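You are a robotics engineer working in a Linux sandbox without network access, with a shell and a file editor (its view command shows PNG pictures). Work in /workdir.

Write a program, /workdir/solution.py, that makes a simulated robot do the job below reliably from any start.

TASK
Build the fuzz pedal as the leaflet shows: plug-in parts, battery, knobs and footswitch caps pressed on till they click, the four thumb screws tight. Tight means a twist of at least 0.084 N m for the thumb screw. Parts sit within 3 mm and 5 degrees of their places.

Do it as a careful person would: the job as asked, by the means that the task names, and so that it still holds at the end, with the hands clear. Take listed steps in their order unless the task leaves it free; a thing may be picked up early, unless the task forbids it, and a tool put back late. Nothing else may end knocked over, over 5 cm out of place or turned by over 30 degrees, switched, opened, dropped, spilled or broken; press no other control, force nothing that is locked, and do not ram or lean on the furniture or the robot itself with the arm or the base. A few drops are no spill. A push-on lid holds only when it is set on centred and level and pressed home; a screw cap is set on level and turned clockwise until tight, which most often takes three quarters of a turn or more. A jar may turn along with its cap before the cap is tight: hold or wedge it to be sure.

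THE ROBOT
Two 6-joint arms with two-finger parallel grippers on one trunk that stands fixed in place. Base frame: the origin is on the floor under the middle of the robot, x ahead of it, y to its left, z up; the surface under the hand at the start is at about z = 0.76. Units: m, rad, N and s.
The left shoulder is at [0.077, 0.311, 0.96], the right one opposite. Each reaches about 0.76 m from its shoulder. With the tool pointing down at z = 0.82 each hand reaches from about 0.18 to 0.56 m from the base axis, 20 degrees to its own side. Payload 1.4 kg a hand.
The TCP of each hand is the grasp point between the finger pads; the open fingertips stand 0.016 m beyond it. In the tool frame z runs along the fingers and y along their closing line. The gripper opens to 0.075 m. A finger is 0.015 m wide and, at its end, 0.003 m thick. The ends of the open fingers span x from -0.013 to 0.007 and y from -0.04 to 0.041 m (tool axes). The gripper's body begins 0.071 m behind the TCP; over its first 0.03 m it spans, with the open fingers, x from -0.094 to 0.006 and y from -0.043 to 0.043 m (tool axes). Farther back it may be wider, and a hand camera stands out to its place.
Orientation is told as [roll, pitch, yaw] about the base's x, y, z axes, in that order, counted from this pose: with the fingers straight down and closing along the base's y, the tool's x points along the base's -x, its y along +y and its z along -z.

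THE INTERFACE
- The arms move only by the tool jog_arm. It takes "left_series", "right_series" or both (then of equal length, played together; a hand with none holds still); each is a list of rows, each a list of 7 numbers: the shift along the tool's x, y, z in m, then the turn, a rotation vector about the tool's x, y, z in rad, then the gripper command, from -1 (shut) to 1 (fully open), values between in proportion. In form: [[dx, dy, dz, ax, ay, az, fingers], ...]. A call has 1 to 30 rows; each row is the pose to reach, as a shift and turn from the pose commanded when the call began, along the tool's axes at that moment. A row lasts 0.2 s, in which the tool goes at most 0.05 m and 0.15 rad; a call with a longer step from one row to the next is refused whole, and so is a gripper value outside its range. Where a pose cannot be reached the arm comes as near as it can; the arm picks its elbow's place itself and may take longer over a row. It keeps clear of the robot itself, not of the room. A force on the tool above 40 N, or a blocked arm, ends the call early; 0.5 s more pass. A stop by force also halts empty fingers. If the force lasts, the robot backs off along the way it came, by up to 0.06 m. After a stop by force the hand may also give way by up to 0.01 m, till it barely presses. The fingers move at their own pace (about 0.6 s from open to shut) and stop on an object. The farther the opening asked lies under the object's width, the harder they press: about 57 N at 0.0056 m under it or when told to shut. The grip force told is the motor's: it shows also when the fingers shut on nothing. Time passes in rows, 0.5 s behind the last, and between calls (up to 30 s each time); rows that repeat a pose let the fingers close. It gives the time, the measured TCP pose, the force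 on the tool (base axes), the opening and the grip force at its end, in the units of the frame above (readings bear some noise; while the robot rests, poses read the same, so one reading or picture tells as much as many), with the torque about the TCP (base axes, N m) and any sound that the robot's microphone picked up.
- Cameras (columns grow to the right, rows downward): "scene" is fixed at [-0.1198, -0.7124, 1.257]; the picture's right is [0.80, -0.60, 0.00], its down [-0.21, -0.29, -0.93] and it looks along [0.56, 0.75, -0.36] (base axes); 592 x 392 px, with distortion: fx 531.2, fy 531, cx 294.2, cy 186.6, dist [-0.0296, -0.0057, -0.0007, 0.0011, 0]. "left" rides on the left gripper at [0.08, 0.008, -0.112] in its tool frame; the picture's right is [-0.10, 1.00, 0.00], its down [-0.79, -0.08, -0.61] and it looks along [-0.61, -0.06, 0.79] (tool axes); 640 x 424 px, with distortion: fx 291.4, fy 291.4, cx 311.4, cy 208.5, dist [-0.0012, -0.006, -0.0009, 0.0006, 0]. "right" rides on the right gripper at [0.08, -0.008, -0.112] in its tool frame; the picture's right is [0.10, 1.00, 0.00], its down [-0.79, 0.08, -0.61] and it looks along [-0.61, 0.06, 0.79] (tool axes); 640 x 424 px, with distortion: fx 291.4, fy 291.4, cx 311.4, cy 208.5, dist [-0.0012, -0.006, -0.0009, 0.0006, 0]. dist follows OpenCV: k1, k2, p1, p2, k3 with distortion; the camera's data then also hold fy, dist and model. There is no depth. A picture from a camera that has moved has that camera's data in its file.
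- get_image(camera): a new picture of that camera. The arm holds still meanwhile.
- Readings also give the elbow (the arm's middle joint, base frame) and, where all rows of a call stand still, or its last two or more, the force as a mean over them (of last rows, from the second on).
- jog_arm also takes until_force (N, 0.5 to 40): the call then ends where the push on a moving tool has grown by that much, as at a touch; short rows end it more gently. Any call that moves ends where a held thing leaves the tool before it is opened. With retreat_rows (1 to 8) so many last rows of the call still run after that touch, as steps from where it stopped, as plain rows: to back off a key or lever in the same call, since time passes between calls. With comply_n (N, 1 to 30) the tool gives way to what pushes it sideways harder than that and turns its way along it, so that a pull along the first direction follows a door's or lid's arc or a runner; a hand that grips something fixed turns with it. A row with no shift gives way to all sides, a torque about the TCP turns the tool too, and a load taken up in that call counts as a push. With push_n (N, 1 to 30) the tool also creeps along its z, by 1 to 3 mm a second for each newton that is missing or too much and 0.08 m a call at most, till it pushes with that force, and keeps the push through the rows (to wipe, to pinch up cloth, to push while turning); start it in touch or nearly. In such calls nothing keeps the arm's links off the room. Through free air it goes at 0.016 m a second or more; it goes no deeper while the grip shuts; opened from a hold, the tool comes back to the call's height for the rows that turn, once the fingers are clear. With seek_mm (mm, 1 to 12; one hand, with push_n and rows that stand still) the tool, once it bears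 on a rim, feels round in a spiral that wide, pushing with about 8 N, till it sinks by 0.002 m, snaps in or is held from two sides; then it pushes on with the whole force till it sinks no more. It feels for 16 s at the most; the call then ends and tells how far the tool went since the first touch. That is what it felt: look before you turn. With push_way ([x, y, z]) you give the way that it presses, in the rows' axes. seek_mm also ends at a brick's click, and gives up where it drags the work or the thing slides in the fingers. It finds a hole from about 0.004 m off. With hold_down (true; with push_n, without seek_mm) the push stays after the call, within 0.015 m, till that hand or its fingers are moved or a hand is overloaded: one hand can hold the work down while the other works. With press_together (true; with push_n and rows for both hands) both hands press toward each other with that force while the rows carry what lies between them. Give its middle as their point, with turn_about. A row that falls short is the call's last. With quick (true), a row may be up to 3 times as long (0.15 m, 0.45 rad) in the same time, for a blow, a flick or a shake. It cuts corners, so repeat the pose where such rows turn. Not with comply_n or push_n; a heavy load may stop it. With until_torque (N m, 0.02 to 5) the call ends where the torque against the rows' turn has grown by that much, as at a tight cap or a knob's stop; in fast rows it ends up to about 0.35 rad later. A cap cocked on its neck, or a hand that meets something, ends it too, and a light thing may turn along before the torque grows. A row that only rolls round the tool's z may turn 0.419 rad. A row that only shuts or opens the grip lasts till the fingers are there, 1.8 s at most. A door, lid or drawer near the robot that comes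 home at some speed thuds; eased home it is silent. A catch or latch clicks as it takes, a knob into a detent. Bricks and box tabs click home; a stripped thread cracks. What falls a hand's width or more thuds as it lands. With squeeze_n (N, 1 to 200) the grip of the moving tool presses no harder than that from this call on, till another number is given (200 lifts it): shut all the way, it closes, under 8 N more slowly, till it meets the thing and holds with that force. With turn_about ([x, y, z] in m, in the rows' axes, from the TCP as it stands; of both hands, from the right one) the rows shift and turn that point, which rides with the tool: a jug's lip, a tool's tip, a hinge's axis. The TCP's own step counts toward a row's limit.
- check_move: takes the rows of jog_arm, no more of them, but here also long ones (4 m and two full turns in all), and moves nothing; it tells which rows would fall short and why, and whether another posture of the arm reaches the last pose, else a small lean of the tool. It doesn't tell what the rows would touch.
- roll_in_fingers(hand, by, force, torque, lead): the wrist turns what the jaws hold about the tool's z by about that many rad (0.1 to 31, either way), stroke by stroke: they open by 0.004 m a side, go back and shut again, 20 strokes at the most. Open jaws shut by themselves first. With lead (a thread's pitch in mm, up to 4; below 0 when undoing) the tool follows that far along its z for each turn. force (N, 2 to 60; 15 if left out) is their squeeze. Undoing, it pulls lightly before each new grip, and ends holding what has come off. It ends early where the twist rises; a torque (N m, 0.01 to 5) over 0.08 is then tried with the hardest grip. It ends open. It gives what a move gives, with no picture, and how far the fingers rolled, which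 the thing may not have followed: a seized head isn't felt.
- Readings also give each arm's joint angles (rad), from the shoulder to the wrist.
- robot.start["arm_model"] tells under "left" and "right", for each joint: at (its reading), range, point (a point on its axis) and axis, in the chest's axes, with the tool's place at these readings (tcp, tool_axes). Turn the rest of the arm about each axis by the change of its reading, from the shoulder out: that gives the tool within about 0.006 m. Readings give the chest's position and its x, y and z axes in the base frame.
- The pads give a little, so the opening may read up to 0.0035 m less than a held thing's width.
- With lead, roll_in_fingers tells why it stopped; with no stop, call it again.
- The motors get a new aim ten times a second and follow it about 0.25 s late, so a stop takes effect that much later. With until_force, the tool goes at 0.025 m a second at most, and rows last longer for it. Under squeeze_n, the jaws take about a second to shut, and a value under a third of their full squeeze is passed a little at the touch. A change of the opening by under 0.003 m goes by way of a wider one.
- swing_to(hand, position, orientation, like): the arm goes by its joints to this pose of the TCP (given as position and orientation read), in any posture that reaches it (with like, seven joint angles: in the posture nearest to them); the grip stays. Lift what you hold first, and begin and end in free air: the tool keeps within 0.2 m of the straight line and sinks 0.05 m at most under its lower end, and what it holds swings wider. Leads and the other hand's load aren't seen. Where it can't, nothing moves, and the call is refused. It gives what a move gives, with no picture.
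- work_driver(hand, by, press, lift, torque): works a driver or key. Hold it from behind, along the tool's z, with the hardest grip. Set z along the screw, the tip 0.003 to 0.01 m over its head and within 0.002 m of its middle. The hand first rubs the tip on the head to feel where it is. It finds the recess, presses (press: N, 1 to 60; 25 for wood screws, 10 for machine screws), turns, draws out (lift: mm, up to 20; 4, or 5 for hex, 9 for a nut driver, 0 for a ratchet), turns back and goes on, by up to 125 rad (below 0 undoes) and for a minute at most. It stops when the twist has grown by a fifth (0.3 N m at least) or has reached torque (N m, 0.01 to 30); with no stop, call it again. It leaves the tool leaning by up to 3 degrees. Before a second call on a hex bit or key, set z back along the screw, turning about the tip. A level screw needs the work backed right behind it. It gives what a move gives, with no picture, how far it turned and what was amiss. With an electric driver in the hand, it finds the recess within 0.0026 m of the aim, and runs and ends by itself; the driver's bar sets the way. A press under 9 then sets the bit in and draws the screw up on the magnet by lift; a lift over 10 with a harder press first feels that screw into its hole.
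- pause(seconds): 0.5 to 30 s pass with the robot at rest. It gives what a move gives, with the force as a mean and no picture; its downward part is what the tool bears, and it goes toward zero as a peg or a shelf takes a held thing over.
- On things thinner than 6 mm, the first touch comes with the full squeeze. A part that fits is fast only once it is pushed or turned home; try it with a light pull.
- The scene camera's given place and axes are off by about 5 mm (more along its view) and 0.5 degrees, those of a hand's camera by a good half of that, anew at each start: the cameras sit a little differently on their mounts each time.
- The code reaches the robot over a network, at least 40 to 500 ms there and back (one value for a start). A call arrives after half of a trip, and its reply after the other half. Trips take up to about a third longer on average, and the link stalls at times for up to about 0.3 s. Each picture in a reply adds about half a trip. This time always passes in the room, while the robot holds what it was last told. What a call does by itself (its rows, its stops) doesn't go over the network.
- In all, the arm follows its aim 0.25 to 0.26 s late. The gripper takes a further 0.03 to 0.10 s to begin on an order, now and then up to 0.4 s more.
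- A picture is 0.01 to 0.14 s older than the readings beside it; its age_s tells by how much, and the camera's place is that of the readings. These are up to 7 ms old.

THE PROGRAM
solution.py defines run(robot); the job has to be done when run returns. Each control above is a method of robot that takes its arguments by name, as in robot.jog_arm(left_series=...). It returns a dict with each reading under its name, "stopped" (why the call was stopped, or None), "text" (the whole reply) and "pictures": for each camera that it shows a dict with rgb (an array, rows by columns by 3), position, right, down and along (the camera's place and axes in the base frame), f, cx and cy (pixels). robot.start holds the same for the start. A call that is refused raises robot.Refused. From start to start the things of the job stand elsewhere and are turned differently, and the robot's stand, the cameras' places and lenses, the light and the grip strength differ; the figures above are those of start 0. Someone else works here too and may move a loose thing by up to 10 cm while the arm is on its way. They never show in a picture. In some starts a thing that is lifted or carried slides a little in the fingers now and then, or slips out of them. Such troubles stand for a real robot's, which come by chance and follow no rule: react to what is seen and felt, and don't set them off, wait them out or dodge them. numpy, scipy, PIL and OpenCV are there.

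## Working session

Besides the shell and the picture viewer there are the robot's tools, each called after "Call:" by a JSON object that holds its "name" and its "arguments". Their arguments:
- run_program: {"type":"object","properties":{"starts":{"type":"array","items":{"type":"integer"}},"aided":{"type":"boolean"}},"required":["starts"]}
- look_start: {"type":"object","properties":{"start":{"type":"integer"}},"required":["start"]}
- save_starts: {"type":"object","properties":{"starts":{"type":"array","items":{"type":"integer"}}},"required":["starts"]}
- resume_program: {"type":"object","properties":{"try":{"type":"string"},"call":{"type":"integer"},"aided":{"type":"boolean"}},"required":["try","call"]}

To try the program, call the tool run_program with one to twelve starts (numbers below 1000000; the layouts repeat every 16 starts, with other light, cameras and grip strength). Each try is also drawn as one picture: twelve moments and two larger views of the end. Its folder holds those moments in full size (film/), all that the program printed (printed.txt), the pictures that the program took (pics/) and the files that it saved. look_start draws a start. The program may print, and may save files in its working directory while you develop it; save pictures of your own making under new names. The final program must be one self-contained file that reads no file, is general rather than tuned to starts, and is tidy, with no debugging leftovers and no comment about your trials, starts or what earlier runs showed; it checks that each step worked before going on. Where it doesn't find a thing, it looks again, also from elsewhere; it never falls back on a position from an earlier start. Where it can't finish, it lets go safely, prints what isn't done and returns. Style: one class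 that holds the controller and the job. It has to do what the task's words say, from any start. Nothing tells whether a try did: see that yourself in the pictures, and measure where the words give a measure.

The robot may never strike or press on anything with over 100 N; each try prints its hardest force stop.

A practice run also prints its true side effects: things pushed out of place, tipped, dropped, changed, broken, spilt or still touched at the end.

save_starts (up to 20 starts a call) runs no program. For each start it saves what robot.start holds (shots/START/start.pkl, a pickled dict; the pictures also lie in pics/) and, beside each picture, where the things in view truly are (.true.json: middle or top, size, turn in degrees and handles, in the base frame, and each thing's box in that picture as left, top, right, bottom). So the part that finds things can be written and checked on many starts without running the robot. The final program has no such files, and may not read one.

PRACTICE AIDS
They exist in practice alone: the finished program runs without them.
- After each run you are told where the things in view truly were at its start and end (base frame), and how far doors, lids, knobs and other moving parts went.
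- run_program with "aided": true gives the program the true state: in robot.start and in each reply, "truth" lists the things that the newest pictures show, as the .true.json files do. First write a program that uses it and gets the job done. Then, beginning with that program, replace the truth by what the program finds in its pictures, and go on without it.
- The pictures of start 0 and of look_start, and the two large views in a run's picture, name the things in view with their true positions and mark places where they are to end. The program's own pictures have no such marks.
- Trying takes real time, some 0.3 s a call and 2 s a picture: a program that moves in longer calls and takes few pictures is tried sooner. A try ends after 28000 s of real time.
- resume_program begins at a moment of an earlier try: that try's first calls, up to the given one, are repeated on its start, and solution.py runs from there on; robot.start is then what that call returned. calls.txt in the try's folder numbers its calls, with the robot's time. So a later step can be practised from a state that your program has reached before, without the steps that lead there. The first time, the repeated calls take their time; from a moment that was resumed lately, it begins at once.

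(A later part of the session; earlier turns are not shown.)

```bash
cd /workdir; cat > src/f_move.py <<'E'

    # ------------------------------------------------------------ moving
    # Goals are true poses of the tool. Each motor is sent past its goal by a lead, which its friction eats up.

    def reading_at(self, hand, pose):
        true = joints_for(hand.arm, pose)
        return true - self.joint_errors(hand, true) @ self.estimate[hand.slot]

    def jog(self, hand, commands, opening=None, **options):
        """Sends the motors through these poses, as they read them, and gives the last reply."""
        hand.opening = hand.opening if opening is None else opening
        grip = float(np.clip(2 * hand.opening / WIDEST - 1, -1, 1))
        poses = []
        for start, end in zip([hand.command, *commands], commands):
            step = step_between(start, end)
            count = int(max(np.linalg.norm(step[:3]) / 0.048, np.linalg.norm(step[3:]) / 0.145)) + 1
            poses += list(nudged(start, np.outer(np.arange(1, count + 1) / count, step)))
        while poses:
            chunk, poses = poses[:30], poses[30:]
            rows = [[*step_between(np.eye(4), inverse(hand.command) @ pose).tolist(), grip] for pose in chunk]
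            reply = self.robot.jog_arm(**{hand.side + "_series": rows}, **options)
            self.note(reply)
            hand.command = chunk[-1]
            if reply["stopped"] or "push_n" in options:
                hand.adrift = True
                break
        return reply

    def follow(self, hand, readings, opening=None, least=LEAST_JOINT_STEP, free=True, **options):
        """Leads the joints through these readings; after a move in free air it learns the lead that they needed."""
        commands, here, ways, run = [], hand.joints, np.zeros(6, int), np.zeros(6)
        for reading in readings:
            step = np.where(np.abs(reading - here) > least, reading - here, 0)
            run = np.where(run * step < 0, 0, run) + step
            here, ways = here + step, np.sign(run).astype(int)
            lead = np.choose(ways + 1, [hand.lead[0], hand.lead.mean(0), hand.lead[1]])
            commands.append(tool_pose(hand.arm, here + lead))
        reply = self.jog(hand, commands + commands[-1:], opening, **options)
        hand.ways = np.where(ways, ways, hand.ways)
        if free and not hand.adrift:
            for joint in np.nonzero(np.abs(run) > 3 * LEAST_JOINT_STEP)[0]:
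                surplus = np.clip(hand.joints[joint] - here[joint], -JOINT_FRICTION[joint], JOINT_FRICTION[joint])
                hand.lead[(ways[joint] + 1) // 2, joint] -= 0.3 * surplus
        return reply

    def glide(self, hand, goal, opening=None, pace=0.012, **options):
        """Takes the tool straight to the goal, by that much a row."""
        step = step_between(hand.pose, goal)
        count = int(max(np.linalg.norm(step[:3]) / pace, np.linalg.norm(step[3:]) / (5 * pace))) + 1
        poses = nudged(hand.pose, np.outer(np.arange(1, count + 1) / count, step))
        return self.follow(hand, [self.reading_at(hand, pose) for pose in poses], opening, **options)

    def settle(self, hand, goal, tolerance, point=None):
        """Brings a point that rides on the tool to where the goal has it, moving as few joints as will do."""
        choices = np.array(list(itertools.product((0.0, 1.0), repeat=6)))
        for attempt in range(7):
            spot = apply(hand.pose, (0, 0, 0) if point is None else point)
            miss = carried(spot - hand.pose[:3, 3]) @ step_between(hand.pose, goal) / tolerance
            rates = arm_jacobian(hand.arm, hand.true, spot) / tolerance[:, None] * choices[:, None]
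            steps = np.linalg.pinv(rates, 1e-3) @ miss
            costs = (np.square(miss - (rates @ steps[..., None])[..., 0]).sum(1)
                     + np.square(rates * LEAST_JOINT_STEP).sum(axis=(1, 2)))
            if np.abs(miss).max() < 1:
                return True
            step = steps[1:][costs[1:].argmin()]
            self.follow(hand, [hand.joints + step], least=1e-5)
        return False

    def bodies(self, hand, pose):
        """The shapes that move with the hand, each with its pose when the tool has this one."""
        riders = [thing for thing in self.things if thing.pose is not None and thing.parent is hand]
        return [(hand.shape, pose)] + [(thing.shape, pose @ thing.local) for thing in riders]

    def lowest(self, hand, pose):
        return min(apply(place, np.vstack(shape.corners))[:, 2].min() for shape, place in self.bodies(hand, pose))

    def raised(self, hand, pose):
        """The pose lifted over everything on the table, and drawn in as far as the arm's reach asks."""
        pose = shifted(pose, UP * max(self.table.pose[2, 3] + HEADROOM - self.lowest(hand, pose), 0))
        while joints_for(hand.arm, pose)[2] < 0.35:
            pose = shifted(pose, unit((hand.arm.base - pose[:3, 3]) * [1, 1, 0]) * 3 * MM)
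        return pose

    def travel(self, hand, goal, opening=None):
        """Takes the tool to the goal by way of free air, once the other hand is out of the way."""
        other = self.right if hand is self.left else self.left
        if np.linalg.norm(other.pose[:2, 3] - goal[:2, 3]) < 0.33 or abs(other.pose[1, 3]) < 0.2:
            self.park(other)
        if hand.adrift:
            self.regain(hand)
        start, end = (joints_for(hand.arm, self.raised(hand, pose)) for pose in (hand.pose, goal))
        span = np.linalg.norm(step_between(hand.pose, goal)[:3]) / 0.035
        shares = np.linspace(0, 1, int(max(span, np.abs(end - start).max() / 0.12)) + 2)
        poses = [self.raised(hand, tool_pose(hand.arm, start + (end - start) * share)) for share in shares]
        lift, descent = step_between(hand.pose, poses[0]), step_between(goal, poses[-1])
        poses = [nudged(hand.pose, lift * share) for share in (0.15, 0.5)[:2 * (lift[2] > 5 * MM)]] + poses
        poses += [nudged(goal, descent * share) for share in (0.6, 0.3, 0.1)[:3 * (descent[2] > 5 * MM)]] + [goal]
        reply = self.follow(hand, [self.reading_at(hand, pose) for pose in poses], opening)
        if reply["stopped"]:
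            raise Setback(f"the {hand.side} arm was stopped on its way: {reply['stopped']}")

    def regain(self, hand):
        """After a call that moved the tool by itself: lifts it and tells the motors afresh where it is to be."""
        hand.command = tool_pose(hand.arm, hand.joints)
        self.jog(hand, [shifted(hand.command, UP * height) for height in (0.01, 0.025)])
        read = tool_pose(hand.arm, hand.joints)
        angles = Rotation.from_matrix(read[:3, :3] @ TOOL_DOWN).as_euler("xyz")
        self.note(self.robot.swing_to(hand=hand.side, position=read[:3, 3].tolist(), orientation=angles.tolist(), like=hand.motors))
        hand.command, hand.adrift = read, False

    def park(self, hand):
        rest = frame(hand.arm.base + (0.24, np.sign(hand.arm.base[1]) * 0.1, 0), TOOL_DOWN)
        if np.linalg.norm(rest[:3, 3] - hand.pose[:3, 3]) > 0.1:
            other = self.right if hand is self.left else self.left
            kept, other.pose = other.pose, frame((0, 9, 0))
            self.travel(hand, rest)

    def viewpoint(self, hand, point, bearing=0.0, distance=0.16, lean=0.0):
        """A pose in free air from which the camera sees the point between the fingers, turned by the bearing."""
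        azimuth = np.arctan2(*(point - hand.arm.base)[1::-1])
        for lean in np.arange(lean, 46 * DEG, 2 * DEG):
            rotation = leaning(azimuth, lean) @ about_z(-bearing)
            sight = rotation @ SIGHT_LINE
            pose = frame(point - sight * distance - rotation @ hand.mount[:3, 3], rotation)
            pose = shifted(pose, sight * max(self.table.pose[2, 3] + HEADROOM - self.lowest(hand, pose), 0) / sight[2])
            if joint_room(hand.arm, joints_for(hand.arm, pose)) > 0.06:
                return pose
        return self.raised(hand, pose)
E
python3 - <<'E'
import re
p='/workdir/src/f_move.py'; s=open(p).read()
s=s.replace('''        if np.linalg.norm(other.pose[:2, 3] - goal[:2, 3]) < 0.33 or abs(other.pose[1, 3]) < 0.2:
            self.park(other)
        if hand.adrift:
''','''        self.park(other)
        self.fly(hand, goal, opening)

    def fly(self, hand, goal, opening=None):
        if hand.adrift:
''').replace('''            other = self.right if hand is self.left else self.left
            kept, other.pose = other.pose, frame((0, 9, 0))
            self.travel(hand, rest)
''','''            self.fly(hand, rest)
''')
open(p,'w').write(s)
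p='/workdir/src/d_belief.py'; s=open(p).read()
s=s.replace('''class PedalBuilder:
''','''class Setback(Exception):
    """A step did not work out."""


class PedalBuilder:
''')
s=s.replace("held=None, adrift=False)","held=None, adrift=False,\n                      ways=np.zeros(6))")
s=s.replace('''            hand.shape = gripper_shape(''','''            hand.motors = [float(angle) for angle in reply[hand.side + "_joint angles"]]
            hand.shape = gripper_shape(''')
open(p,'w').write(s)
p='/workdir/src/c_const.py'; s=open(p).read()
s=s.replace("WIDEST = 0.075\n","WIDEST = 0.075\nHEADROOM = 0.097\nSIGHT_LINE = np.array([-0.55, 0, 0.835])\n")
open(p,'w').write(s)
E
cat > dev/runner.py <<'E'
"""dev harness: logs every call, saves overlays, checkpoints; solution.py = few lines that call main(robot, experiment)."""
import sys,os,pickle,time,traceback,shutil
os.environ.setdefault('OMP_NUM_THREADS','1'); os.environ.setdefault('OPENBLAS_NUM_THREADS','1')
sys.path.insert(0,'/workdir/dev')
from vis import *
cv2.setNumThreads(1)
class Logged:
    def __init__(s,robot,n0=0):
        s._r=robot; s.start=robot.start; s.Refused=robot.Refused; s.n=n0; s.f=open('calls.pkl','wb'); s.last=robot.start; s.truth={}
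        pickle.dump(('start',{},pack(robot.start)),s.f); s.f.flush()
    def __getattr__(s,name):
        fn=getattr(s._r,name)
        def call(**kw):
            try: r=fn(**kw)
            except s.Refused as e:
                pickle.dump((name,kw,str(e)),s.f); s.f.flush(); s.n+=1; raise
            s.n+=1; pickle.dump((name,kw,pack(r)),s.f); s.f.flush()
            if 'clock' in r: s.last=r
            return r
        return call
def pack(r):
    r=dict(r); r['pictures']={k:{**p,'rgb':cv2.imencode('.png',p['rgb'],[cv2.IMWRITE_PNG_COMPRESSION,1])[1]} for k,p in (r.get('pictures') or {}).items()}; return r
def unpack(r):
    if isinstance(r,str): return r
    r=dict(r); r['pictures']={k:{**p,'rgb':cv2.imdecode(p['rgb'],1)} for k,p in r['pictures'].items()}; return r
def read_calls(d):
    out=[]
    with open(d+'/calls.pkl','rb') as f:
        while True:
            try: out.append(pickle.load(f))
            except (EOFError,pickle.UnpicklingError): return out
class Done(BaseException): pass
class Replay:
    class Refused(Exception): pass
    def __init__(s,d):
        s.calls=read_calls(d); s.start=unpack(s.calls[0][2]); s.n=0; s.last=s.start
    def __getattr__(s,name):
        def call(**kw):
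            s.n+=1
            if s.n>=len(s.calls): raise Done('end of log')
            nm,k,r=s.calls[s.n]
            if nm!=name: raise Done(f'diverged at {s.n}: {name} instead of {nm}')
            if isinstance(r,str): raise s.Refused(r)
            r=unpack(r)
            if 'clock' in r: s.last=r
            return r
        return call
def extra_text(r):
    import re
    keep=[l for l in r['text'].split('\n') if not re.match(r'(clock|(left|right)_(position|orientation|ft_|width|gripper_f|joint|elbow)|chest|(left|right) joints allow|truth)',l)]
    return ' | '.join(keep)[:600]
def bootstrap(b):
    T=b.T={n:b.add(n) for n in LANDMARKS}
    for h,n,n2 in ((b.left,'board','parts tray'),(b.right,'panel','panel tray')):
        s=1 if h is b.left else -1
        b.travel(h,frame((0.45,0.2*s,0.955),TOOL_DOWN)); b.look(h)
        ok=b.find_outline(T[n],(0.58,0.2*s),(0.1,0.1),np.arange(0,360,7.5)*DEG)
        ok2=b.find_outline(T[n2],(0.55,0.2*s),(0.08,0.08),np.arange(-12,13,3)*DEG); print(n,ok,ok2)
        yield h,T[n2]
E
cat > dev/x1.py <<'E'
from runner import *
def experiment(b):
    for h,tray in bootstrap(b):
        for (x,y),bear,dist in (((-0.03,0),0,0.22),((-0.05,0.045),-30,0.17),((0.04,0.045),-25,0.17),((0.05,0),0,0.18),((0.04,-0.045),35,0.17),((-0.05,-0.045),40,0.17),((-0.06,0),0,0.17)):
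            b.travel(h,b.viewpoint(h,apply(tray.pose,(x,y,0)),bear*DEG,dist)); b.look(h)
        b.travel(h,b.viewpoint(h,np.array([0.57,-0.02,0.77]),0,0.22)); b.look(h)
        if h is b.left: print('enclosure',b.find_outline(b.T['enclosure'],(0.55,-0.02),(0.1,0.08),np.arange(-12,13,4)*DEG))
        b.travel(h,b.viewpoint(h,np.array([0.57,-0.02,0.77]),(40 if h is b.left else -40)*DEG,0.18)); b.look(h)
    for n,t in b.T.items(): print(n,t.pose is not None and ps(t.pose))
    for h in b.hands: print(h.lead*1000)
def run(robot):
    experiment(PedalBuilder(Logged(robot)))
E
cat > solution.py <<'E'
import sys
sys.path.insert(0,'/workdir/dev')
from x1 import run
E
cat > dev/fake.py <<'E'
"""kinematic fake robot for smoke tests (no pictures change)"""
from runner import *
class Fake:
    class Refused(Exception): pass
    def __init__(s,S=3):
        s.start=pickle.load(open(f'/workdir/shots/{S}/start.pkl','rb')); s.r=dict(s.start); s.n=0; s.last=s.r
        s.cmd={h:PedalBuilder.read_pose(s.start,h) for h in('left','right')}; s.t=0
    def jog_arm(s,**kw):
        for h in s.cmd:
            rows=kw.get(h+'_series')
            if rows:
                R=np.array(rows); assert len(R)<=30
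                d=np.diff(np.vstack([np.zeros(7),R]),axis=0); assert np.linalg.norm(d[:,:3],axis=1).max()<=0.05
                s.cmd[h]=s.cmd[h]@frame(R[-1,:3],turn(R[-1,3:6])); s.t+=len(R)*0.2+0.7
                s.r[h+'_position']=s.cmd[h][:3,3]; s.r[h+'_orientation']=Rotation.from_matrix(s.cmd[h][:3,:3]@TOOL_DOWN).as_euler('xyz'); s.r[h+'_width']=(R[-1,6]+1)/2*WIDEST
        s.r['stopped']=None
        return s.r
if __name__=='__main__':
    f=Fake(); b=PedalBuilder(f)
    for h,s in((b.left,1),(b.right,-1)):
        b.travel(h,frame((0.45,0.2*s,0.955),TOOL_DOWN))
        for (x,y),bear,dist in (((-0.03,0),0,0.22),((-0.05,0.045),-30,0.17),((0.04,0.045),-25,0.17),((0.05,0),0,0.18),((0.04,-0.045),35,0.17),((-0.05,-0.045),40,0.17),((-0.06,0),0,0.17)):
            t=time.time();g=b.viewpoint(h,np.array((0.56+x,0.2*s+y,0.786)),bear*DEG,dist); b.travel(h,g); print(g[:3,3]*1000,np.degrees(np.arccos(-g[2,2])).round(),joints_for(h.arm,g),step_between(h.pose,g)*1000,round(f.t,1),round(time.time()-t,2))
E
python3 dev/fake.py
```

```text
[479.68 203.7  871.3 ] nan [-0.22  0.88  0.76  1.5  -0.   -0.01] [  0.72  -3.66   7.07  -8.52 -10.74   1.04] 5.2 0.01
[465.94 269.59 871.3 ] 0.0 [-0.13  0.73  1.02  1.39 -0.    0.52] [-0.96 -0.97 -4.42  4.84 14.54  0.72] 7.9 0.02
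[539.31 268.54 873.67] 6.0 [-0.1   1.    0.51  1.53 -0.    0.43] [ 0.62 -1.56  1.81 -3.18 -6.97 -6.92] 10.2 0.02
[535.54 206.57 872.32] 10.0 [-0.19  0.95  0.62  1.4  -0.   -0.01] [-0.47  1.71 -3.99  1.16 10.5   0.35] 12.3 0.01
[530.65 132.62 876.1 ] 10.0 [-0.29  0.99  0.53  1.45 -0.   -0.64] [ 0.83  1.18  1.37 -0.73 -5.13  0.5 ] 14.8 0.02
[466.28 129.81 871.3 ] 0.0 [-0.33  0.87  0.78  1.49 -0.   -0.72] [ 1.37  0.89 -2.74  3.16  0.14  0.28] 16.7 0.01
[449.73 204.4  871.3 ] 0.0 [-0.24  0.73  1.01  1.39 -0.   -0.02] [-0.77 -1.2  -1.46 -1.72  6.51  1.22] 19.2 0.01
[ 480.24 -203.42  871.3 ] nan [ 0.22  0.88  0.76  1.5  -0.    0.01] [  0.71   3.66   7.08   8.53 -10.74  -1.04] 27.3 0.01
[ 463.2  -137.76  871.3 ] 0.0 [ 0.33  0.86  0.79  1.49 -0.    0.54] [-0.25 -2.39 -4.99 -7.76 13.25  0.68] 30.0 0.02
[ 527.52 -142.22  875.15] 10.0 [0.29 0.97 0.56 1.44 0.   0.46] [-2.63  1.93  2.03  3.73  4.54  0.1 ] 31.7 0.01
[ 536.21 -206.29  872.32] 10.0 [0.19 0.95 0.61 1.41 0.   0.01] [-0.63  0.72 -4.   -4.08  8.58 -0.97] 33.8 0.01
[ 544.27 -276.64  874.24] 6.0 [ 0.1   1.01  0.5   1.53 -0.   -0.61] [ 0.82  0.99  1.28  0.92 -6.94 -0.33] 36.3 0.01
[ 471.18 -276.31  871.3 ] 0.0 [ 0.13  0.73  1.02  1.39 -0.   -0.69] [-0.14 -0.93 -2.26 -0.47  6.32 -3.89] 38.6 0.01
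[ 450.29 -204.11  871.3 ] 0.0 [ 0.24  0.74  1.01  1.4  -0.    0.02] [ 0.63 -0.55  0.59  2.01 -4.69  1.22] 41.1 0.02/workdir/dev/fake.py:23: RuntimeWarning: invalid value encountered in arccos
  t=time.time();g=b.viewpoint(h,np.array((0.56+x,0.2*s+y,0.786)),bear*DEG,dist); b.travel(h,g); print(g[:3,3]*1000,np.degrees(np.arccos(-g[2,2])).round(),joints_for(h.arm,g),step_between(h.pose,g)*1000,round(f.t,1),round(time.time()-t,2))
```

Call:
{"name": "run_program", "arguments": {"starts": [0,1,2,3,4,5,6,7]}}

```text
start 0: the program ran to its end; ended at 62 s after 41 calls; force stops 0; side effects: none; picture: runs/008_start0/film.png
truly, at the start (base frame, m): circuit board middle [0.618, 0.178, 0.817], turned -90.0 degrees; pedal face panel middle [0.589, -0.217, 0.805], turned -93.0 degrees; transistor middle [0.478, 0.139, 0.793], turned -103.0 degrees; transistor middle [0.553, 0.208, 0.793], turned -160.0 degrees; capacitor middle [0.552, 0.09, 0.795], turned -123.0 degrees; capacitor middle [0.589, 0.256, 0.795], turned 116.0 degrees; amplifier chip middle [0.559, 0.134, 0.791], turned 69.0 degrees; relay middle [0.613, 0.101, 0.794], turned 38.0 degrees; pedal battery middle [0.489, 0.194, 0.8], turned 18.0 degrees; thumb screw middle [0.464, -0.138, 0.796], turned 177.0 degrees; thumb screw middle [0.461, -0.186, 0.796], turned 177.0 degrees; thumb screw middle [0.465, -0.253, 0.795], turned 28.0 degrees; thumb screw middle [0.456, -0.282, 0.796], turned 177.0 degrees; pedal knob middle [0.503, -0.14, 0.794], turned -93.0 degrees; pedal knob middle [0.499, -0.212, 0.794], turned -43.0 degrees; pedal knob middle [0.495, -0.284, 0.794], turned 7.0 degrees
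truly, at the end (base frame, m): circuit board middle [0.618, 0.178, 0.817], turned -90.0 degrees; pedal face panel middle [0.589, -0.217, 0.805], turned -93.0 degrees; transistor middle [0.478, 0.139, 0.793], turned -103.0 degrees; transistor middle [0.553, 0.208, 0.793], turned -160.0 degrees; capacitor middle [0.552, 0.09, 0.795], turned -123.0 degrees; capacitor middle [0.589, 0.256, 0.795], turned 116.0 degrees; amplifier chip middle [0.559, 0.134, 0.791], turned 69.0 degrees; relay middle [0.613, 0.101, 0.794], turned 38.0 degrees; pedal battery middle [0.489, 0.194, 0.8], turned 18.0 degrees; thumb screw middle [0.464, -0.138, 0.796], turned 177.0 degrees; thumb screw middle [0.461, -0.186, 0.796], turned 177.0 degrees; thumb screw middle [0.465, -0.253, 0.795], turned 28.0 degrees; thumb screw middle [0.456, -0.282, 0.796], turned 177.0 degrees; pedal knob middle [0.503, -0.14, 0.794], turned -93.0 degrees; pedal knob middle [0.499, -0.212, 0.794], turned -43.0 degrees; pedal knob middle [0.495, -0.284, 0.794], turned 7.0 degrees
board False True
enclosure True
panel True True
board False
panel [ 598.32 -215.25  798.64] yaw -5.0 tilt 1.8
enclosure [565.66  -9.   760.36] yaw 1.9 tilt 0.2
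parts tray [562.78 188.74 786.07] yaw 1.9 tilt 0.1
panel tray [ 553.92 -210.34  786.5 ] yaw -5.1 tilt 0.1
[[ -2.59 -16.22 -11.    -9.96  -6.79  -5.15]
 [  6.24  13.48  14.     5.31   4.76   8.08]]
[[ -3.91 -14.46 -17.75  -7.42  -4.01  -6.85]
 [  1.94  20.06   6.59  11.16   5.11   6.93]]

start 1: the program ran to its end; ended at 71 s after 41 calls; force stops 0; side effects: none; picture: runs/008_start1/film.png
truly, at the start (base frame, m): circuit board middle [0.618, 0.178, 0.817], turned -90.0 degrees; pedal face panel middle [0.606, -0.218, 0.805], turned -90.0 degrees; transistor middle [0.476, 0.261, 0.793], turned -51.0 degrees; transistor middle [0.52, 0.167, 0.793], turned 82.0 degrees; capacitor middle [0.581, 0.097, 0.795], turned -20.0 degrees; capacitor middle [0.468, 0.217, 0.795], turned 33.0 degrees; amplifier chip middle [0.489, 0.178, 0.792], turned -90.0 degrees; relay middle [0.627, 0.099, 0.794], turned 63.0 degrees; pedal battery middle [0.538, 0.218, 0.795], turned -86.0 degrees; thumb screw middle [0.475, -0.133, 0.795], turned -81.0 degrees; thumb screw middle [0.465, -0.177, 0.795], turned -8.0 degrees; thumb screw middle [0.477, -0.242, 0.796], turned 180.0 degrees; thumb screw middle [0.477, -0.29, 0.796], turned 180.0 degrees; pedal knob middle [0.516, -0.146, 0.794], turned -90.0 degrees; pedal knob middle [0.516, -0.218, 0.794], turned -40.0 degrees; pedal knob middle [0.516, -0.29, 0.794], turned 10.0 degrees
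truly, at the end (base frame, m): circuit board middle [0.618, 0.178, 0.817], turned -90.0 degrees; pedal face panel middle [0.606, -0.218, 0.805], turned -90.0 degrees; transistor middle [0.52, 0.167, 0.793], turned 82.0 degrees; capacitor middle [0.581, 0.097, 0.795], turned -20.0 degrees; capacitor middle [0.468, 0.217, 0.795], turned 33.0 degrees; amplifier chip middle [0.489, 0.178, 0.792], turned -90.0 degrees; relay middle [0.627, 0.099, 0.794], turned 63.0 degrees; pedal battery middle [0.538, 0.218, 0.795], turned -86.0 degrees; thumb screw middle [0.475, -0.133, 0.795], turned -81.0 degrees; thumb screw middle [0.465, -0.177, 0.795], turned -8.0 degrees; thumb screw middle [0.477, -0.242, 0.796], turned 180.0 degrees; thumb screw middle [0.477, -0.29, 0.796], turned 180.0 degrees; pedal knob middle [0.516, -0.146, 0.794], turned -90.0 degrees; pedal knob middle [0.516, -0.218, 0.794], turned -40.0 degrees; pedal knob middle [0.516, -0.29, 0.794], turned 10.0 degrees; footswitch cap middle [0.516, -0.182, 0.791], turned -90.0 degrees
board True True
enclosure True
panel True True
board [618.07 185.01 801.37] yaw 0.1 tilt 0.1
panel [ 601.68 -224.33  804.3 ] yaw -0.9 tilt 0.6
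enclosure [565.52 -12.49 763.44] yaw 0.1 tilt 0.2
parts tray [563.58 185.04 789.62] yaw 0.1 tilt 0.1
panel tray [ 553.92 -223.79  789.64] yaw -0.7 tilt 0.1
[[ -3.43 -15.63 -10.23  -9.96  -6.01  -5.73]
 [  3.96  12.16   8.01   7.87   4.25   7.47]]
[[ -2.82 -16.45 -17.58  -4.99  -4.19  -5.06]
 [  4.49  14.98   5.43  11.34   6.02   6.46]]

start 2: the program ran to its end; ended at 67 s after 41 calls; force stops 0; side effects: none; picture: runs/008_start2/film.png
truly, at the start (base frame, m): circuit board middle [0.618, 0.178, 0.817], turned -90.0 degrees; pedal face panel middle [0.606, -0.218, 0.805], turned -90.0 degrees; transistor middle [0.489, 0.246, 0.794], turned -90.0 degrees; transistor middle [0.489, 0.144, 0.794], turned -90.0 degrees; capacitor middle [0.555, 0.09, 0.795], turned 70.0 degrees; capacitor middle [0.609, 0.106, 0.795], turned -58.0 degrees; amplifier chip middle [0.645, 0.264, 0.791], turned -127.0 degrees; relay middle [0.538, 0.13, 0.795], turned -90.0 degrees; pedal battery middle [0.536, 0.232, 0.795], turned -40.0 degrees; thumb screw middle [0.477, -0.146, 0.796], turned -180.0 degrees; thumb screw middle [0.477, -0.194, 0.796], turned -180.0 degrees; thumb screw middle [0.477, -0.242, 0.796], turned -180.0 degrees; thumb screw middle [0.477, -0.29, 0.796], turned -180.0 degrees; pedal knob middle [0.516, -0.146, 0.794], turned -90.0 degrees; pedal knob middle [0.516, -0.218, 0.794], turned -40.0 degrees; pedal knob middle [0.516, -0.29, 0.794], turned 10.0 degrees
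truly, at the end (base frame, m): circuit board middle [0.618, 0.178, 0.817], turned -90.0 degrees; pedal face panel middle [0.606, -0.218, 0.805], turned -90.0 degrees; transistor middle [0.489, 0.246, 0.794], turned -90.0 degrees; transistor middle [0.489, 0.144, 0.794], turned -90.0 degrees; capacitor middle [0.555, 0.09, 0.795], turned 70.0 degrees; capacitor middle [0.609, 0.106, 0.795], turned -58.0 degrees; amplifier chip middle [0.645, 0.264, 0.791], turned -127.0 degrees; relay middle [0.538, 0.13, 0.795], turned -90.0 degrees; pedal battery middle [0.536, 0.232, 0.795], turned -40.0 degrees; thumb screw middle [0.477, -0.146, 0.796], turned -180.0 degrees; thumb screw middle [0.477, -0.194, 0.796], turned -180.0 degrees; thumb screw middle [0.477, -0.242, 0.796], turned -180.0 degrees; thumb screw middle [0.477, -0.29, 0.796], turned -180.0 degrees; pedal knob middle [0.516, -0.146, 0.794], turned -90.0 degrees; pedal knob middle [0.516, -0.218, 0.794], turned -40.0 degrees; pedal knob middle [0.516, -0.29, 0.794], turned 10.0 degrees
board False True
enclosure True
panel True True
board False
panel [ 594.91 -220.3   801.97] yaw -1.2 tilt 0.5
enclosure [573.74 -25.96 761.19] yaw -0.1 tilt 0.2
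parts tray [574.54 171.74 788.07] yaw 0.1 tilt 0.1
panel tray [ 552.02 -219.39  787.97] yaw -1.1 tilt 0.2
[[ -5.02 -15.1   -1.48 -11.64  -4.68  -7.51]
 [  5.6    8.67  10.68   3.21   6.13   8.97]]
[[ -3.   -13.93 -14.18  -3.25  -6.06  -5.45]
 [  2.83  17.44   4.56   8.68   5.73   5.15]]

start 3: the program ran to its end; ended at 81 s after 41 calls; force stops 0; side effects: none; picture: runs/008_start3/film.png
truly, at the start (base frame, m): circuit board middle [0.618, 0.178, 0.817], turned -90.0 degrees; pedal face panel middle [0.606, -0.218, 0.805], turned -90.0 degrees; transistor middle [0.473, 0.18, 0.793], turned -140.0 degrees; transistor middle [0.538, 0.167, 0.793], turned 104.0 degrees; capacitor middle [0.564, 0.151, 0.795], turned 32.0 degrees; capacitor middle [0.463, 0.101, 0.791], turned -77.0 degrees; amplifier chip middle [0.625, 0.261, 0.791], turned -164.0 degrees; relay middle [0.592, 0.1, 0.794], turned -109.0 degrees; pedal battery middle [0.538, 0.218, 0.795], turned -86.0 degrees; thumb screw middle [0.477, -0.146, 0.796], turned -180.0 degrees; thumb screw middle [0.477, -0.194, 0.796], turned -180.0 degrees; thumb screw middle [0.463, -0.221, 0.795], turned 92.0 degrees; thumb screw middle [0.477, -0.29, 0.796], turned -180.0 degrees; pedal knob middle [0.516, -0.146, 0.794], turned -90.0 degrees; pedal knob middle [0.516, -0.218, 0.794], turned -40.0 degrees; pedal knob middle [0.516, -0.29, 0.794], turned 10.0 degrees
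truly, at the end (base frame, m): circuit board middle [0.618, 0.178, 0.817], turned -90.0 degrees; pedal face panel middle [0.606, -0.218, 0.805], turned -90.0 degrees; transistor middle [0.473, 0.18, 0.793], turned -140.0 degrees; transistor middle [0.538, 0.167, 0.793], turned 104.0 degrees; capacitor middle [0.564, 0.151, 0.795], turned 32.0 degrees; capacitor middle [0.463, 0.101, 0.791], turned -77.0 degrees; amplifier chip middle [0.625, 0.261, 0.791], turned -164.0 degrees; relay middle [0.592, 0.1, 0.794], turned -109.0 degrees; pedal battery middle [0.538, 0.218, 0.795], turned -86.0 degrees; thumb screw middle [0.477, -0.146, 0.796], turned -180.0 degrees; thumb screw middle [0.477, -0.194, 0.796], turned -180.0 degrees; thumb screw middle [0.463, -0.221, 0.795], turned 92.0 degrees; pedal knob middle [0.516, -0.146, 0.794], turned -90.0 degrees; pedal knob middle [0.516, -0.218, 0.794], turned -40.0 degrees; pedal knob middle [0.516, -0.29, 0.794], turned 10.0 degrees; footswitch cap middle [0.516, -0.182, 0.791], turned -90.0 degrees
board True True
enclosure True
panel True True
board [618.37 182.1  801.07] yaw -0.2 tilt 0.2
panel [ 584.8  -212.28  802.97] yaw 0.1 tilt 0.8
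enclosure [564.75 -15.39 762.74] yaw -0.2 tilt 0.1
parts tray [563.87 182.52 789.05] yaw -0.2 tilt 0.1
panel tray [ 535.21 -211.64  789.32] yaw 0.1 tilt 0.2
[[ -5.6  -11.68 -15.9   -3.7   -5.51  -5.13]
 [  3.8   16.02   3.86   9.02   4.92   6.98]]
[[ -5.07 -16.69  -8.34  -7.63  -5.38  -7.91]
 [  2.5   11.3    7.51  11.12   5.52   7.96]]

start 4: the program ran to its end; ended at 75 s after 41 calls; force stops 0; side effects: none; picture: runs/008_start4/film.png
truly, at the start (base frame, m): circuit board middle [0.582, 0.197, 0.817], turned -93.0 degrees; pedal face panel middle [0.633, -0.212, 0.805], turned -91.0 degrees; transistor middle [0.435, 0.242, 0.793], turned 80.0 degrees; transistor middle [0.475, 0.124, 0.793], turned -80.0 degrees; capacitor middle [0.594, 0.116, 0.795], turned -92.0 degrees; amplifier chip middle [0.604, 0.277, 0.791], turned -144.0 degrees; relay middle [0.443, 0.281, 0.794], turned -92.0 degrees; pedal battery middle [0.492, 0.272, 0.795], turned -49.0 degrees; thumb screw middle [0.503, -0.152, 0.795], turned 180.0 degrees; thumb screw middle [0.504, -0.187, 0.796], turned 179.0 degrees; thumb screw middle [0.497, -0.224, 0.795], turned 167.0 degrees; thumb screw middle [0.49, -0.277, 0.795], turned 72.0 degrees; pedal knob middle [0.543, -0.139, 0.794], turned -91.0 degrees; pedal knob middle [0.543, -0.211, 0.794], turned -41.0 degrees; pedal knob middle [0.542, -0.283, 0.794], turned 9.0 degrees; footswitch cap middle [0.543, -0.175, 0.791], turned -91.0 degrees
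truly, at the end (base frame, m): circuit board middle [0.582, 0.197, 0.817], turned -93.0 degrees; pedal face panel middle [0.633, -0.212, 0.805], turned -91.0 degrees; transistor middle [0.475, 0.124, 0.793], turned -80.0 degrees; capacitor middle [0.594, 0.116, 0.795], turned -92.0 degrees; amplifier chip middle [0.604, 0.277, 0.791], turned -144.0 degrees; relay middle [0.443, 0.281, 0.794], turned -92.0 degrees; pedal battery middle [0.492, 0.272, 0.795], turned -49.0 degrees; thumb screw middle [0.503, -0.152, 0.795], turned 180.0 degrees; thumb screw middle [0.504, -0.187, 0.796], turned 179.0 degrees; thumb screw middle [0.497, -0.224, 0.795], turned 167.0 degrees; thumb screw middle [0.49, -0.277, 0.795], turned 72.0 degrees; pedal knob middle [0.543, -0.139, 0.794], turned -91.0 degrees; pedal knob middle [0.543, -0.211, 0.794], turned -41.0 degrees; pedal knob middle [0.542, -0.283, 0.794], turned 9.0 degrees; footswitch cap middle [0.543, -0.175, 0.791], turned -91.0 degrees; footswitch cap middle [0.542, -0.247, 0.791], turned -91.0 degrees
board True True
enclosure True
panel True True
board [565.53 196.99 801.46] yaw -2.8 tilt 0.2
panel [ 622.09 -217.14  802.51] yaw -1.9 tilt 0.6
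enclosure [598.65 -19.75 763.69] yaw -0.3 tilt 0.1
parts tray [511.09 199.81 788.96] yaw -3.0 tilt 0.2
panel tray [ 572.29 -215.22  789.47] yaw -1.8 tilt 0.1
[[ -4.06 -15.84  -9.05  -7.81  -4.2   -6.45]
 [  4.06  12.53   9.24   6.08   4.72   7.9 ]]
[[ -3.98 -19.97  -4.83  -9.13  -5.72  -7.21]
 [  2.05   7.95  11.4    4.62   5.33   4.86]]

start 5: the program ran to its end; ended at 84 s after 41 calls; force stops 0; side effects: none; picture: runs/008_start5/film.png
truly, at the start (base frame, m): circuit board middle [0.618, 0.178, 0.817], turned -90.0 degrees; pedal face panel middle [0.593, -0.21, 0.805], turned -89.0 degrees; transistor middle [0.525, 0.172, 0.793], turned -65.0 degrees; transistor middle [0.521, 0.102, 0.793], turned -74.0 degrees; capacitor middle [0.493, 0.264, 0.795], turned 156.0 degrees; capacitor middle [0.629, 0.265, 0.795], turned 141.0 degrees; amplifier chip middle [0.488, 0.114, 0.798], turned -99.0 degrees; relay middle [0.561, 0.131, 0.794], turned 30.0 degrees; pedal battery middle [0.538, 0.218, 0.795], turned -86.0 degrees; thumb screw middle [0.463, -0.14, 0.796], turned -179.0 degrees; thumb screw middle [0.464, -0.188, 0.796], turned -179.0 degrees; thumb screw middle [0.464, -0.236, 0.796], turned -179.0 degrees; thumb screw middle [0.465, -0.284, 0.796], turned -179.0 degrees; pedal knob middle [0.502, -0.139, 0.794], turned -89.0 degrees; pedal knob middle [0.503, -0.211, 0.794], turned -39.0 degrees; pedal knob middle [0.504, -0.283, 0.794], turned 11.0 degrees
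truly, at the end (base frame, m): circuit board middle [0.618, 0.178, 0.817], turned -90.0 degrees; pedal face panel middle [0.593, -0.21, 0.805], turned -89.0 degrees; transistor middle [0.525, 0.172, 0.793], turned -65.0 degrees; transistor middle [0.521, 0.102, 0.793], turned -74.0 degrees; capacitor middle [0.629, 0.265, 0.795], turned 141.0 degrees; amplifier chip middle [0.488, 0.114, 0.798], turned -99.0 degrees; relay middle [0.561, 0.131, 0.794], turned 30.0 degrees; pedal battery middle [0.538, 0.218, 0.795], turned -86.0 degrees; thumb screw middle [0.463, -0.14, 0.796], turned -179.0 degrees; thumb screw middle [0.464, -0.188, 0.796], turned -179.0 degrees; thumb screw middle [0.464, -0.236, 0.796], turned -179.0 degrees; thumb screw middle [0.465, -0.284, 0.796], turned -179.0 degrees; pedal knob middle [0.502, -0.139, 0.794], turned -89.0 degrees; pedal knob middle [0.503, -0.211, 0.794], turned -39.0 degrees; pedal knob middle [0.504, -0.283, 0.794], turned 11.0 degrees; footswitch cap middle [0.502, -0.175, 0.791], turned -89.0 degrees
board True True
enclosure True
panel True True
board [607.09 185.56 801.75] yaw 0.0 tilt 0.2
panel [ 586.56 -204.01  803.2 ] yaw 0.4 tilt 1.0
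enclosure [554.2  -11.95 763.81] yaw 0.0 tilt 0.1
parts tray [552.78 185.7  789.53] yaw 0.0 tilt 0.1
panel tray [ 536.89 -203.93  789.98] yaw 0.6 tilt 0.2
[[ -3.37 -13.89 -11.07  -5.62  -4.84  -6.97]
 [  4.7   13.51   6.59   5.69   5.38   6.94]]
[[ -4.54 -12.36 -14.32  -5.2   -6.11  -5.56]
 [  3.44  20.55   4.04  10.25   6.68   4.94]]

start 6: the program ran to its end; ended at 66 s after 41 calls; force stops 0; side effects: none; picture: runs/008_start6/film.png
truly, at the start (base frame, m): circuit board middle [0.618, 0.178, 0.817], turned -90.0 degrees; pedal face panel middle [0.606, -0.218, 0.805], turned -90.0 degrees; transistor middle [0.489, 0.246, 0.794], turned -90.0 degrees; transistor middle [0.545, 0.146, 0.793], turned 44.0 degrees; capacitor middle [0.497, 0.203, 0.795], turned -5.0 degrees; capacitor middle [0.602, 0.104, 0.795], turned 6.0 degrees; amplifier chip middle [0.473, 0.145, 0.791], turned 94.0 degrees; relay middle [0.536, 0.11, 0.795], turned 38.0 degrees; pedal battery middle [0.538, 0.218, 0.795], turned -86.0 degrees; thumb screw middle [0.477, -0.146, 0.796], turned -180.0 degrees; thumb screw middle [0.477, -0.194, 0.796], turned -180.0 degrees; thumb screw middle [0.474, -0.258, 0.795], turned 172.0 degrees; thumb screw middle [0.477, -0.29, 0.796], turned -180.0 degrees; pedal knob middle [0.516, -0.146, 0.794], turned -90.0 degrees; pedal knob middle [0.516, -0.218, 0.794], turned -40.0 degrees; pedal knob middle [0.516, -0.29, 0.794], turned 10.0 degrees
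truly, at the end (base frame, m): circuit board middle [0.618, 0.178, 0.817], turned -90.0 degrees; pedal face panel middle [0.606, -0.218, 0.805], turned -90.0 degrees; transistor middle [0.489, 0.246, 0.794], turned -90.0 degrees; transistor middle [0.545, 0.146, 0.793], turned 44.0 degrees; capacitor middle [0.497, 0.203, 0.795], turned -5.0 degrees; capacitor middle [0.602, 0.104, 0.795], turned 6.0 degrees; amplifier chip middle [0.473, 0.145, 0.791], turned 94.0 degrees; relay middle [0.536, 0.11, 0.795], turned 38.0 degrees; pedal battery middle [0.538, 0.218, 0.795], turned -86.0 degrees; thumb screw middle [0.477, -0.146, 0.796], turned -180.0 degrees; thumb screw middle [0.477, -0.194, 0.796], turned -180.0 degrees; thumb screw middle [0.474, -0.258, 0.795], turned 172.0 degrees; thumb screw middle [0.477, -0.29, 0.796], turned -180.0 degrees; pedal knob middle [0.516, -0.146, 0.794], turned -90.0 degrees; pedal knob middle [0.516, -0.218, 0.794], turned -40.0 degrees; pedal knob middle [0.516, -0.29, 0.794], turned 10.0 degrees
board True True
enclosure True
panel True True
board [601.81 176.73 801.41] yaw -0.3 tilt 0.3
panel [ 594.1  -221.15  804.87] yaw -0.9 tilt 0.2
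enclosure [547.19 -20.82 763.25] yaw -0.3 tilt 0.1
parts tray [547.   177.18 790.19] yaw -0.3 tilt 0.1
panel tray [ 551.06 -220.14  789.99] yaw -1.0 tilt 0.1
[[ -2.46 -15.74 -11.69  -2.77  -5.01  -6.7 ]
 [  5.18  14.4    9.35   3.13   6.11   6.06]]
[[ -4.97 -12.51  -8.68  -1.99  -4.06  -6.09]
 [  2.43  15.72   2.05   4.28   5.4    5.64]]

start 7: the program ran to its end; ended at 70 s after 41 calls; force stops 0; side effects: none; picture: runs/008_start7/film.png
truly, at the start (base frame, m): circuit board middle [0.618, 0.178, 0.817], turned -90.0 degrees; pedal face panel middle [0.6, -0.216, 0.805], turned -89.0 degrees; transistor middle [0.654, 0.102, 0.793], turned -108.0 degrees; transistor middle [0.592, 0.099, 0.793], turned 157.0 degrees; capacitor middle [0.467, 0.137, 0.795], turned 93.0 degrees; capacitor middle [0.489, 0.11, 0.796], turned -90.0 degrees; amplifier chip middle [0.537, 0.163, 0.791], turned 55.0 degrees; relay middle [0.557, 0.11, 0.794], turned -155.0 degrees; pedal battery middle [0.538, 0.218, 0.795], turned -86.0 degrees; thumb screw middle [0.47, -0.146, 0.796], turned -179.0 degrees; thumb screw middle [0.471, -0.194, 0.796], turned -179.0 degrees; thumb screw middle [0.471, -0.242, 0.796], turned -179.0 degrees; thumb screw middle [0.472, -0.29, 0.796], turned -179.0 degrees; pedal knob middle [0.509, -0.146, 0.794], turned -89.0 degrees; pedal knob middle [0.51, -0.218, 0.794], turned -39.0 degrees; pedal knob middle [0.511, -0.29, 0.794], turned 11.0 degrees
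truly, at the end (base frame, m): circuit board middle [0.618, 0.178, 0.817], turned -90.0 degrees; pedal face panel middle [0.6, -0.216, 0.805], turned -89.0 degrees; transistor middle [0.654, 0.102, 0.793], turned -108.0 degrees; transistor middle [0.592, 0.099, 0.793], turned 157.0 degrees; capacitor middle [0.467, 0.137, 0.795], turned 93.0 degrees; capacitor middle [0.489, 0.11, 0.796], turned -90.0 degrees; amplifier chip middle [0.537, 0.163, 0.791], turned 55.0 degrees; relay middle [0.557, 0.11, 0.794], turned -155.0 degrees; pedal battery middle [0.538, 0.218, 0.795], turned -86.0 degrees; thumb screw middle [0.47, -0.146, 0.796], turned -179.0 degrees; thumb screw middle [0.471, -0.194, 0.796], turned -179.0 degrees; thumb screw middle [0.471, -0.242, 0.796], turned -179.0 degrees; thumb screw middle [0.472, -0.29, 0.796], turned -179.0 degrees; pedal knob middle [0.509, -0.146, 0.794], turned -89.0 degrees; pedal knob middle [0.51, -0.218, 0.794], turned -39.0 degrees; pedal knob middle [0.511, -0.29, 0.794], turned 11.0 degrees
board True True
enclosure True
panel True True
board [612.99 178.5  801.83] yaw -0.4 tilt 0.1
panel [ 590.74 -205.89  804.68] yaw 1.2 tilt 0.4
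enclosure [559.03 -18.65 763.51] yaw -0.4 tilt 0.1
parts tray [558.68 178.93 789.86] yaw -0.3 tilt 0.1
panel tray [ 547.8  -206.52  789.87] yaw 1.2 tilt 0.2
[[ -3.09 -17.56  -9.61  -7.96  -5.    -6.97]
 [  4.07  12.35   8.32   8.23   4.08   7.58]]
[[ -4.14 -16.82 -13.    -4.86  -4.68  -8.82]
 [  3.56  16.47   5.18   7.27   4.25   6.07]]
```

```bash
cd /workdir; cat > dev/t3.py <<'E'
from runner import *
import x1
def replay(d,exp=x1.experiment,hook=None):
    r=Replay(d); b=PedalBuilder(r); b.log=[]
    look=b.look
    def spy(h,*t):
        ok=look(h,*t); v=b.views[-1]
        b.log.append({x.name:(round(f.support*100),round(getattr(f,'surprise',0),1)) for x in b.things for f in [v.fits.get(id(x))] if f and f.count>30})
        if hook: hook(b,v)
        return ok
    b.look=spy
    try: exp(b)
    except Done as e: print(e)
    return b
if __name__=='__main__':
  ims=[]
  for S in sys.argv[1:]:
    def hook(b,v):
        if len(b.log) in(2,19,20): ims.append(overlay(b,v,scale=0.8))
    b=replay(f'/workdir/runs/008_start{S}',hook=hook)
    for l in b.log: print(l)
  tile(ims,3)
E
python3 dev/t3.py 0 3
```

```text
board False True
enclosure True
panel True True
board False
panel [ 598.32 -215.25  798.64] yaw -5.0 tilt 1.8
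enclosure [565.66  -9.   760.36] yaw 1.9 tilt 0.2
parts tray [562.78 188.74 786.07] yaw 1.9 tilt 0.1
panel tray [ 553.92 -210.34  786.5 ] yaw -5.1 tilt 0.1
[[ -2.59 -16.22 -11.    -9.96  -6.79  -5.15]
 [  6.24  13.48  14.     5.31   4.76   8.08]]
[[ -3.91 -14.46 -17.75  -7.42  -4.01  -6.85]
 [  1.94  20.06   6.59  11.16   5.11   6.93]]
{}
{'parts tray': (76, np.float64(0.8))}
{'parts tray': (66, np.float64(2.6))}
{'parts tray': (81, np.float64(5.2))}
{'parts tray': (43, np.float64(3.6))}
{'parts tray': (44, np.float64(5.1))}
{'parts tray': (60, np.float64(2.5))}
{'parts tray': (53, np.float64(1.4))}
{'parts tray': (73, np.float64(3.4))}
{'enclosure': (64, np.float64(5.0)), 'parts tray': (55, np.float64(1.4))}
{}
{'panel': (55, np.float64(3.1)), 'panel tray': (83, np.float64(4.6))}
{'panel': (26, np.float64(1.3)), 'panel tray': (63, np.float64(3.5))}
{'panel': (59, np.float64(5.6)), 'panel tray': (75, np.float64(2.8))}
{'panel': (61, np.float64(2.1)), 'panel tray': (80, np.float64(4.6))}
{'panel': (63, np.float64(2.9)), 'panel tray': (74, np.float64(6.3))}
{'panel': (54, np.float64(3.3)), 'panel tray': (57, np.float64(2.8))}
{'panel': (5, np.float64(2.0)), 'panel tray': (56, np.float64(3.2))}
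{'panel': (24, np.float64(3.3)), 'panel tray': (76, np.float64(1.7))}
{'panel': (13, np.float64(3.4)), 'panel tray': (50, np.float64(4.8))}
board True True
enclosure True
panel True True
board [618.37 182.1  801.07] yaw -0.2 tilt 0.2
panel [ 584.8  -212.28  802.97] yaw 0.1 tilt 0.8
enclosure [564.75 -15.39 762.74] yaw -0.2 tilt 0.1
parts tray [563.87 182.52 789.05] yaw -0.2 tilt 0.1
panel tray [ 535.21 -211.64  789.32] yaw 0.1 tilt 0.2
[[ -5.6  -11.68 -15.9   -3.7   -5.51  -5.13]
 [  3.8   16.02   3.86   9.02   4.92   6.98]]
[[ -5.07 -16.69  -8.34  -7.63  -5.38  -7.91]
 [  2.5   11.3    7.51  11.12   5.52   7.96]]
{}
{'board': (68, np.float64(1.4)), 'parts tray': (76, np.float64(0.8))}
{'board': (69, np.float64(4.0)), 'parts tray': (88, np.float64(2.6))}
{'board': (60, np.float64(2.4)), 'parts tray': (78, np.float64(2.5))}
{'board': (55, np.float64(3.0)), 'parts tray': (73, np.float64(0.9))}
{'board': (48, np.float64(2.4)), 'parts tray': (86, np.float64(3.7))}
{'board': (62, np.float64(1.4)), 'parts tray': (76, np.float64(3.4))}
{'board': (69, np.float64(4.2)), 'parts tray': (76, np.float64(1.3))}
{'board': (67, np.float64(2.7)), 'parts tray': (75, np.float64(1.5))}
{'enclosure': (65, np.float64(3.0)), 'parts tray': (55, np.float64(2.5))}
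{}
{'panel': (62, np.float64(5.2)), 'panel tray': (82, np.float64(2.9))}
{'panel': (26, np.float64(3.1)), 'panel tray': (52, np.float64(2.8))}
{'panel': (66, np.float64(6.0)), 'panel tray': (68, np.float64(4.6))}
{'panel': (63, np.float64(6.1)), 'panel tray': (86, np.float64(3.5))}
{'panel': (59, np.float64(4.9)), 'panel tray': (40, np.float64(3.9))}
{'panel': (25, np.float64(1.5)), 'panel tray': (70, np.float64(5.3))}
{'panel': (69, np.float64(4.0)), 'panel tray': (58, np.float64(2.0))}
{'panel': (69, np.float64(4.8)), 'panel tray': (85, np.float64(1.4))}
{'panel': (60, np.float64(1.7)), 'panel tray': (92, np.float64(2.5))}
```

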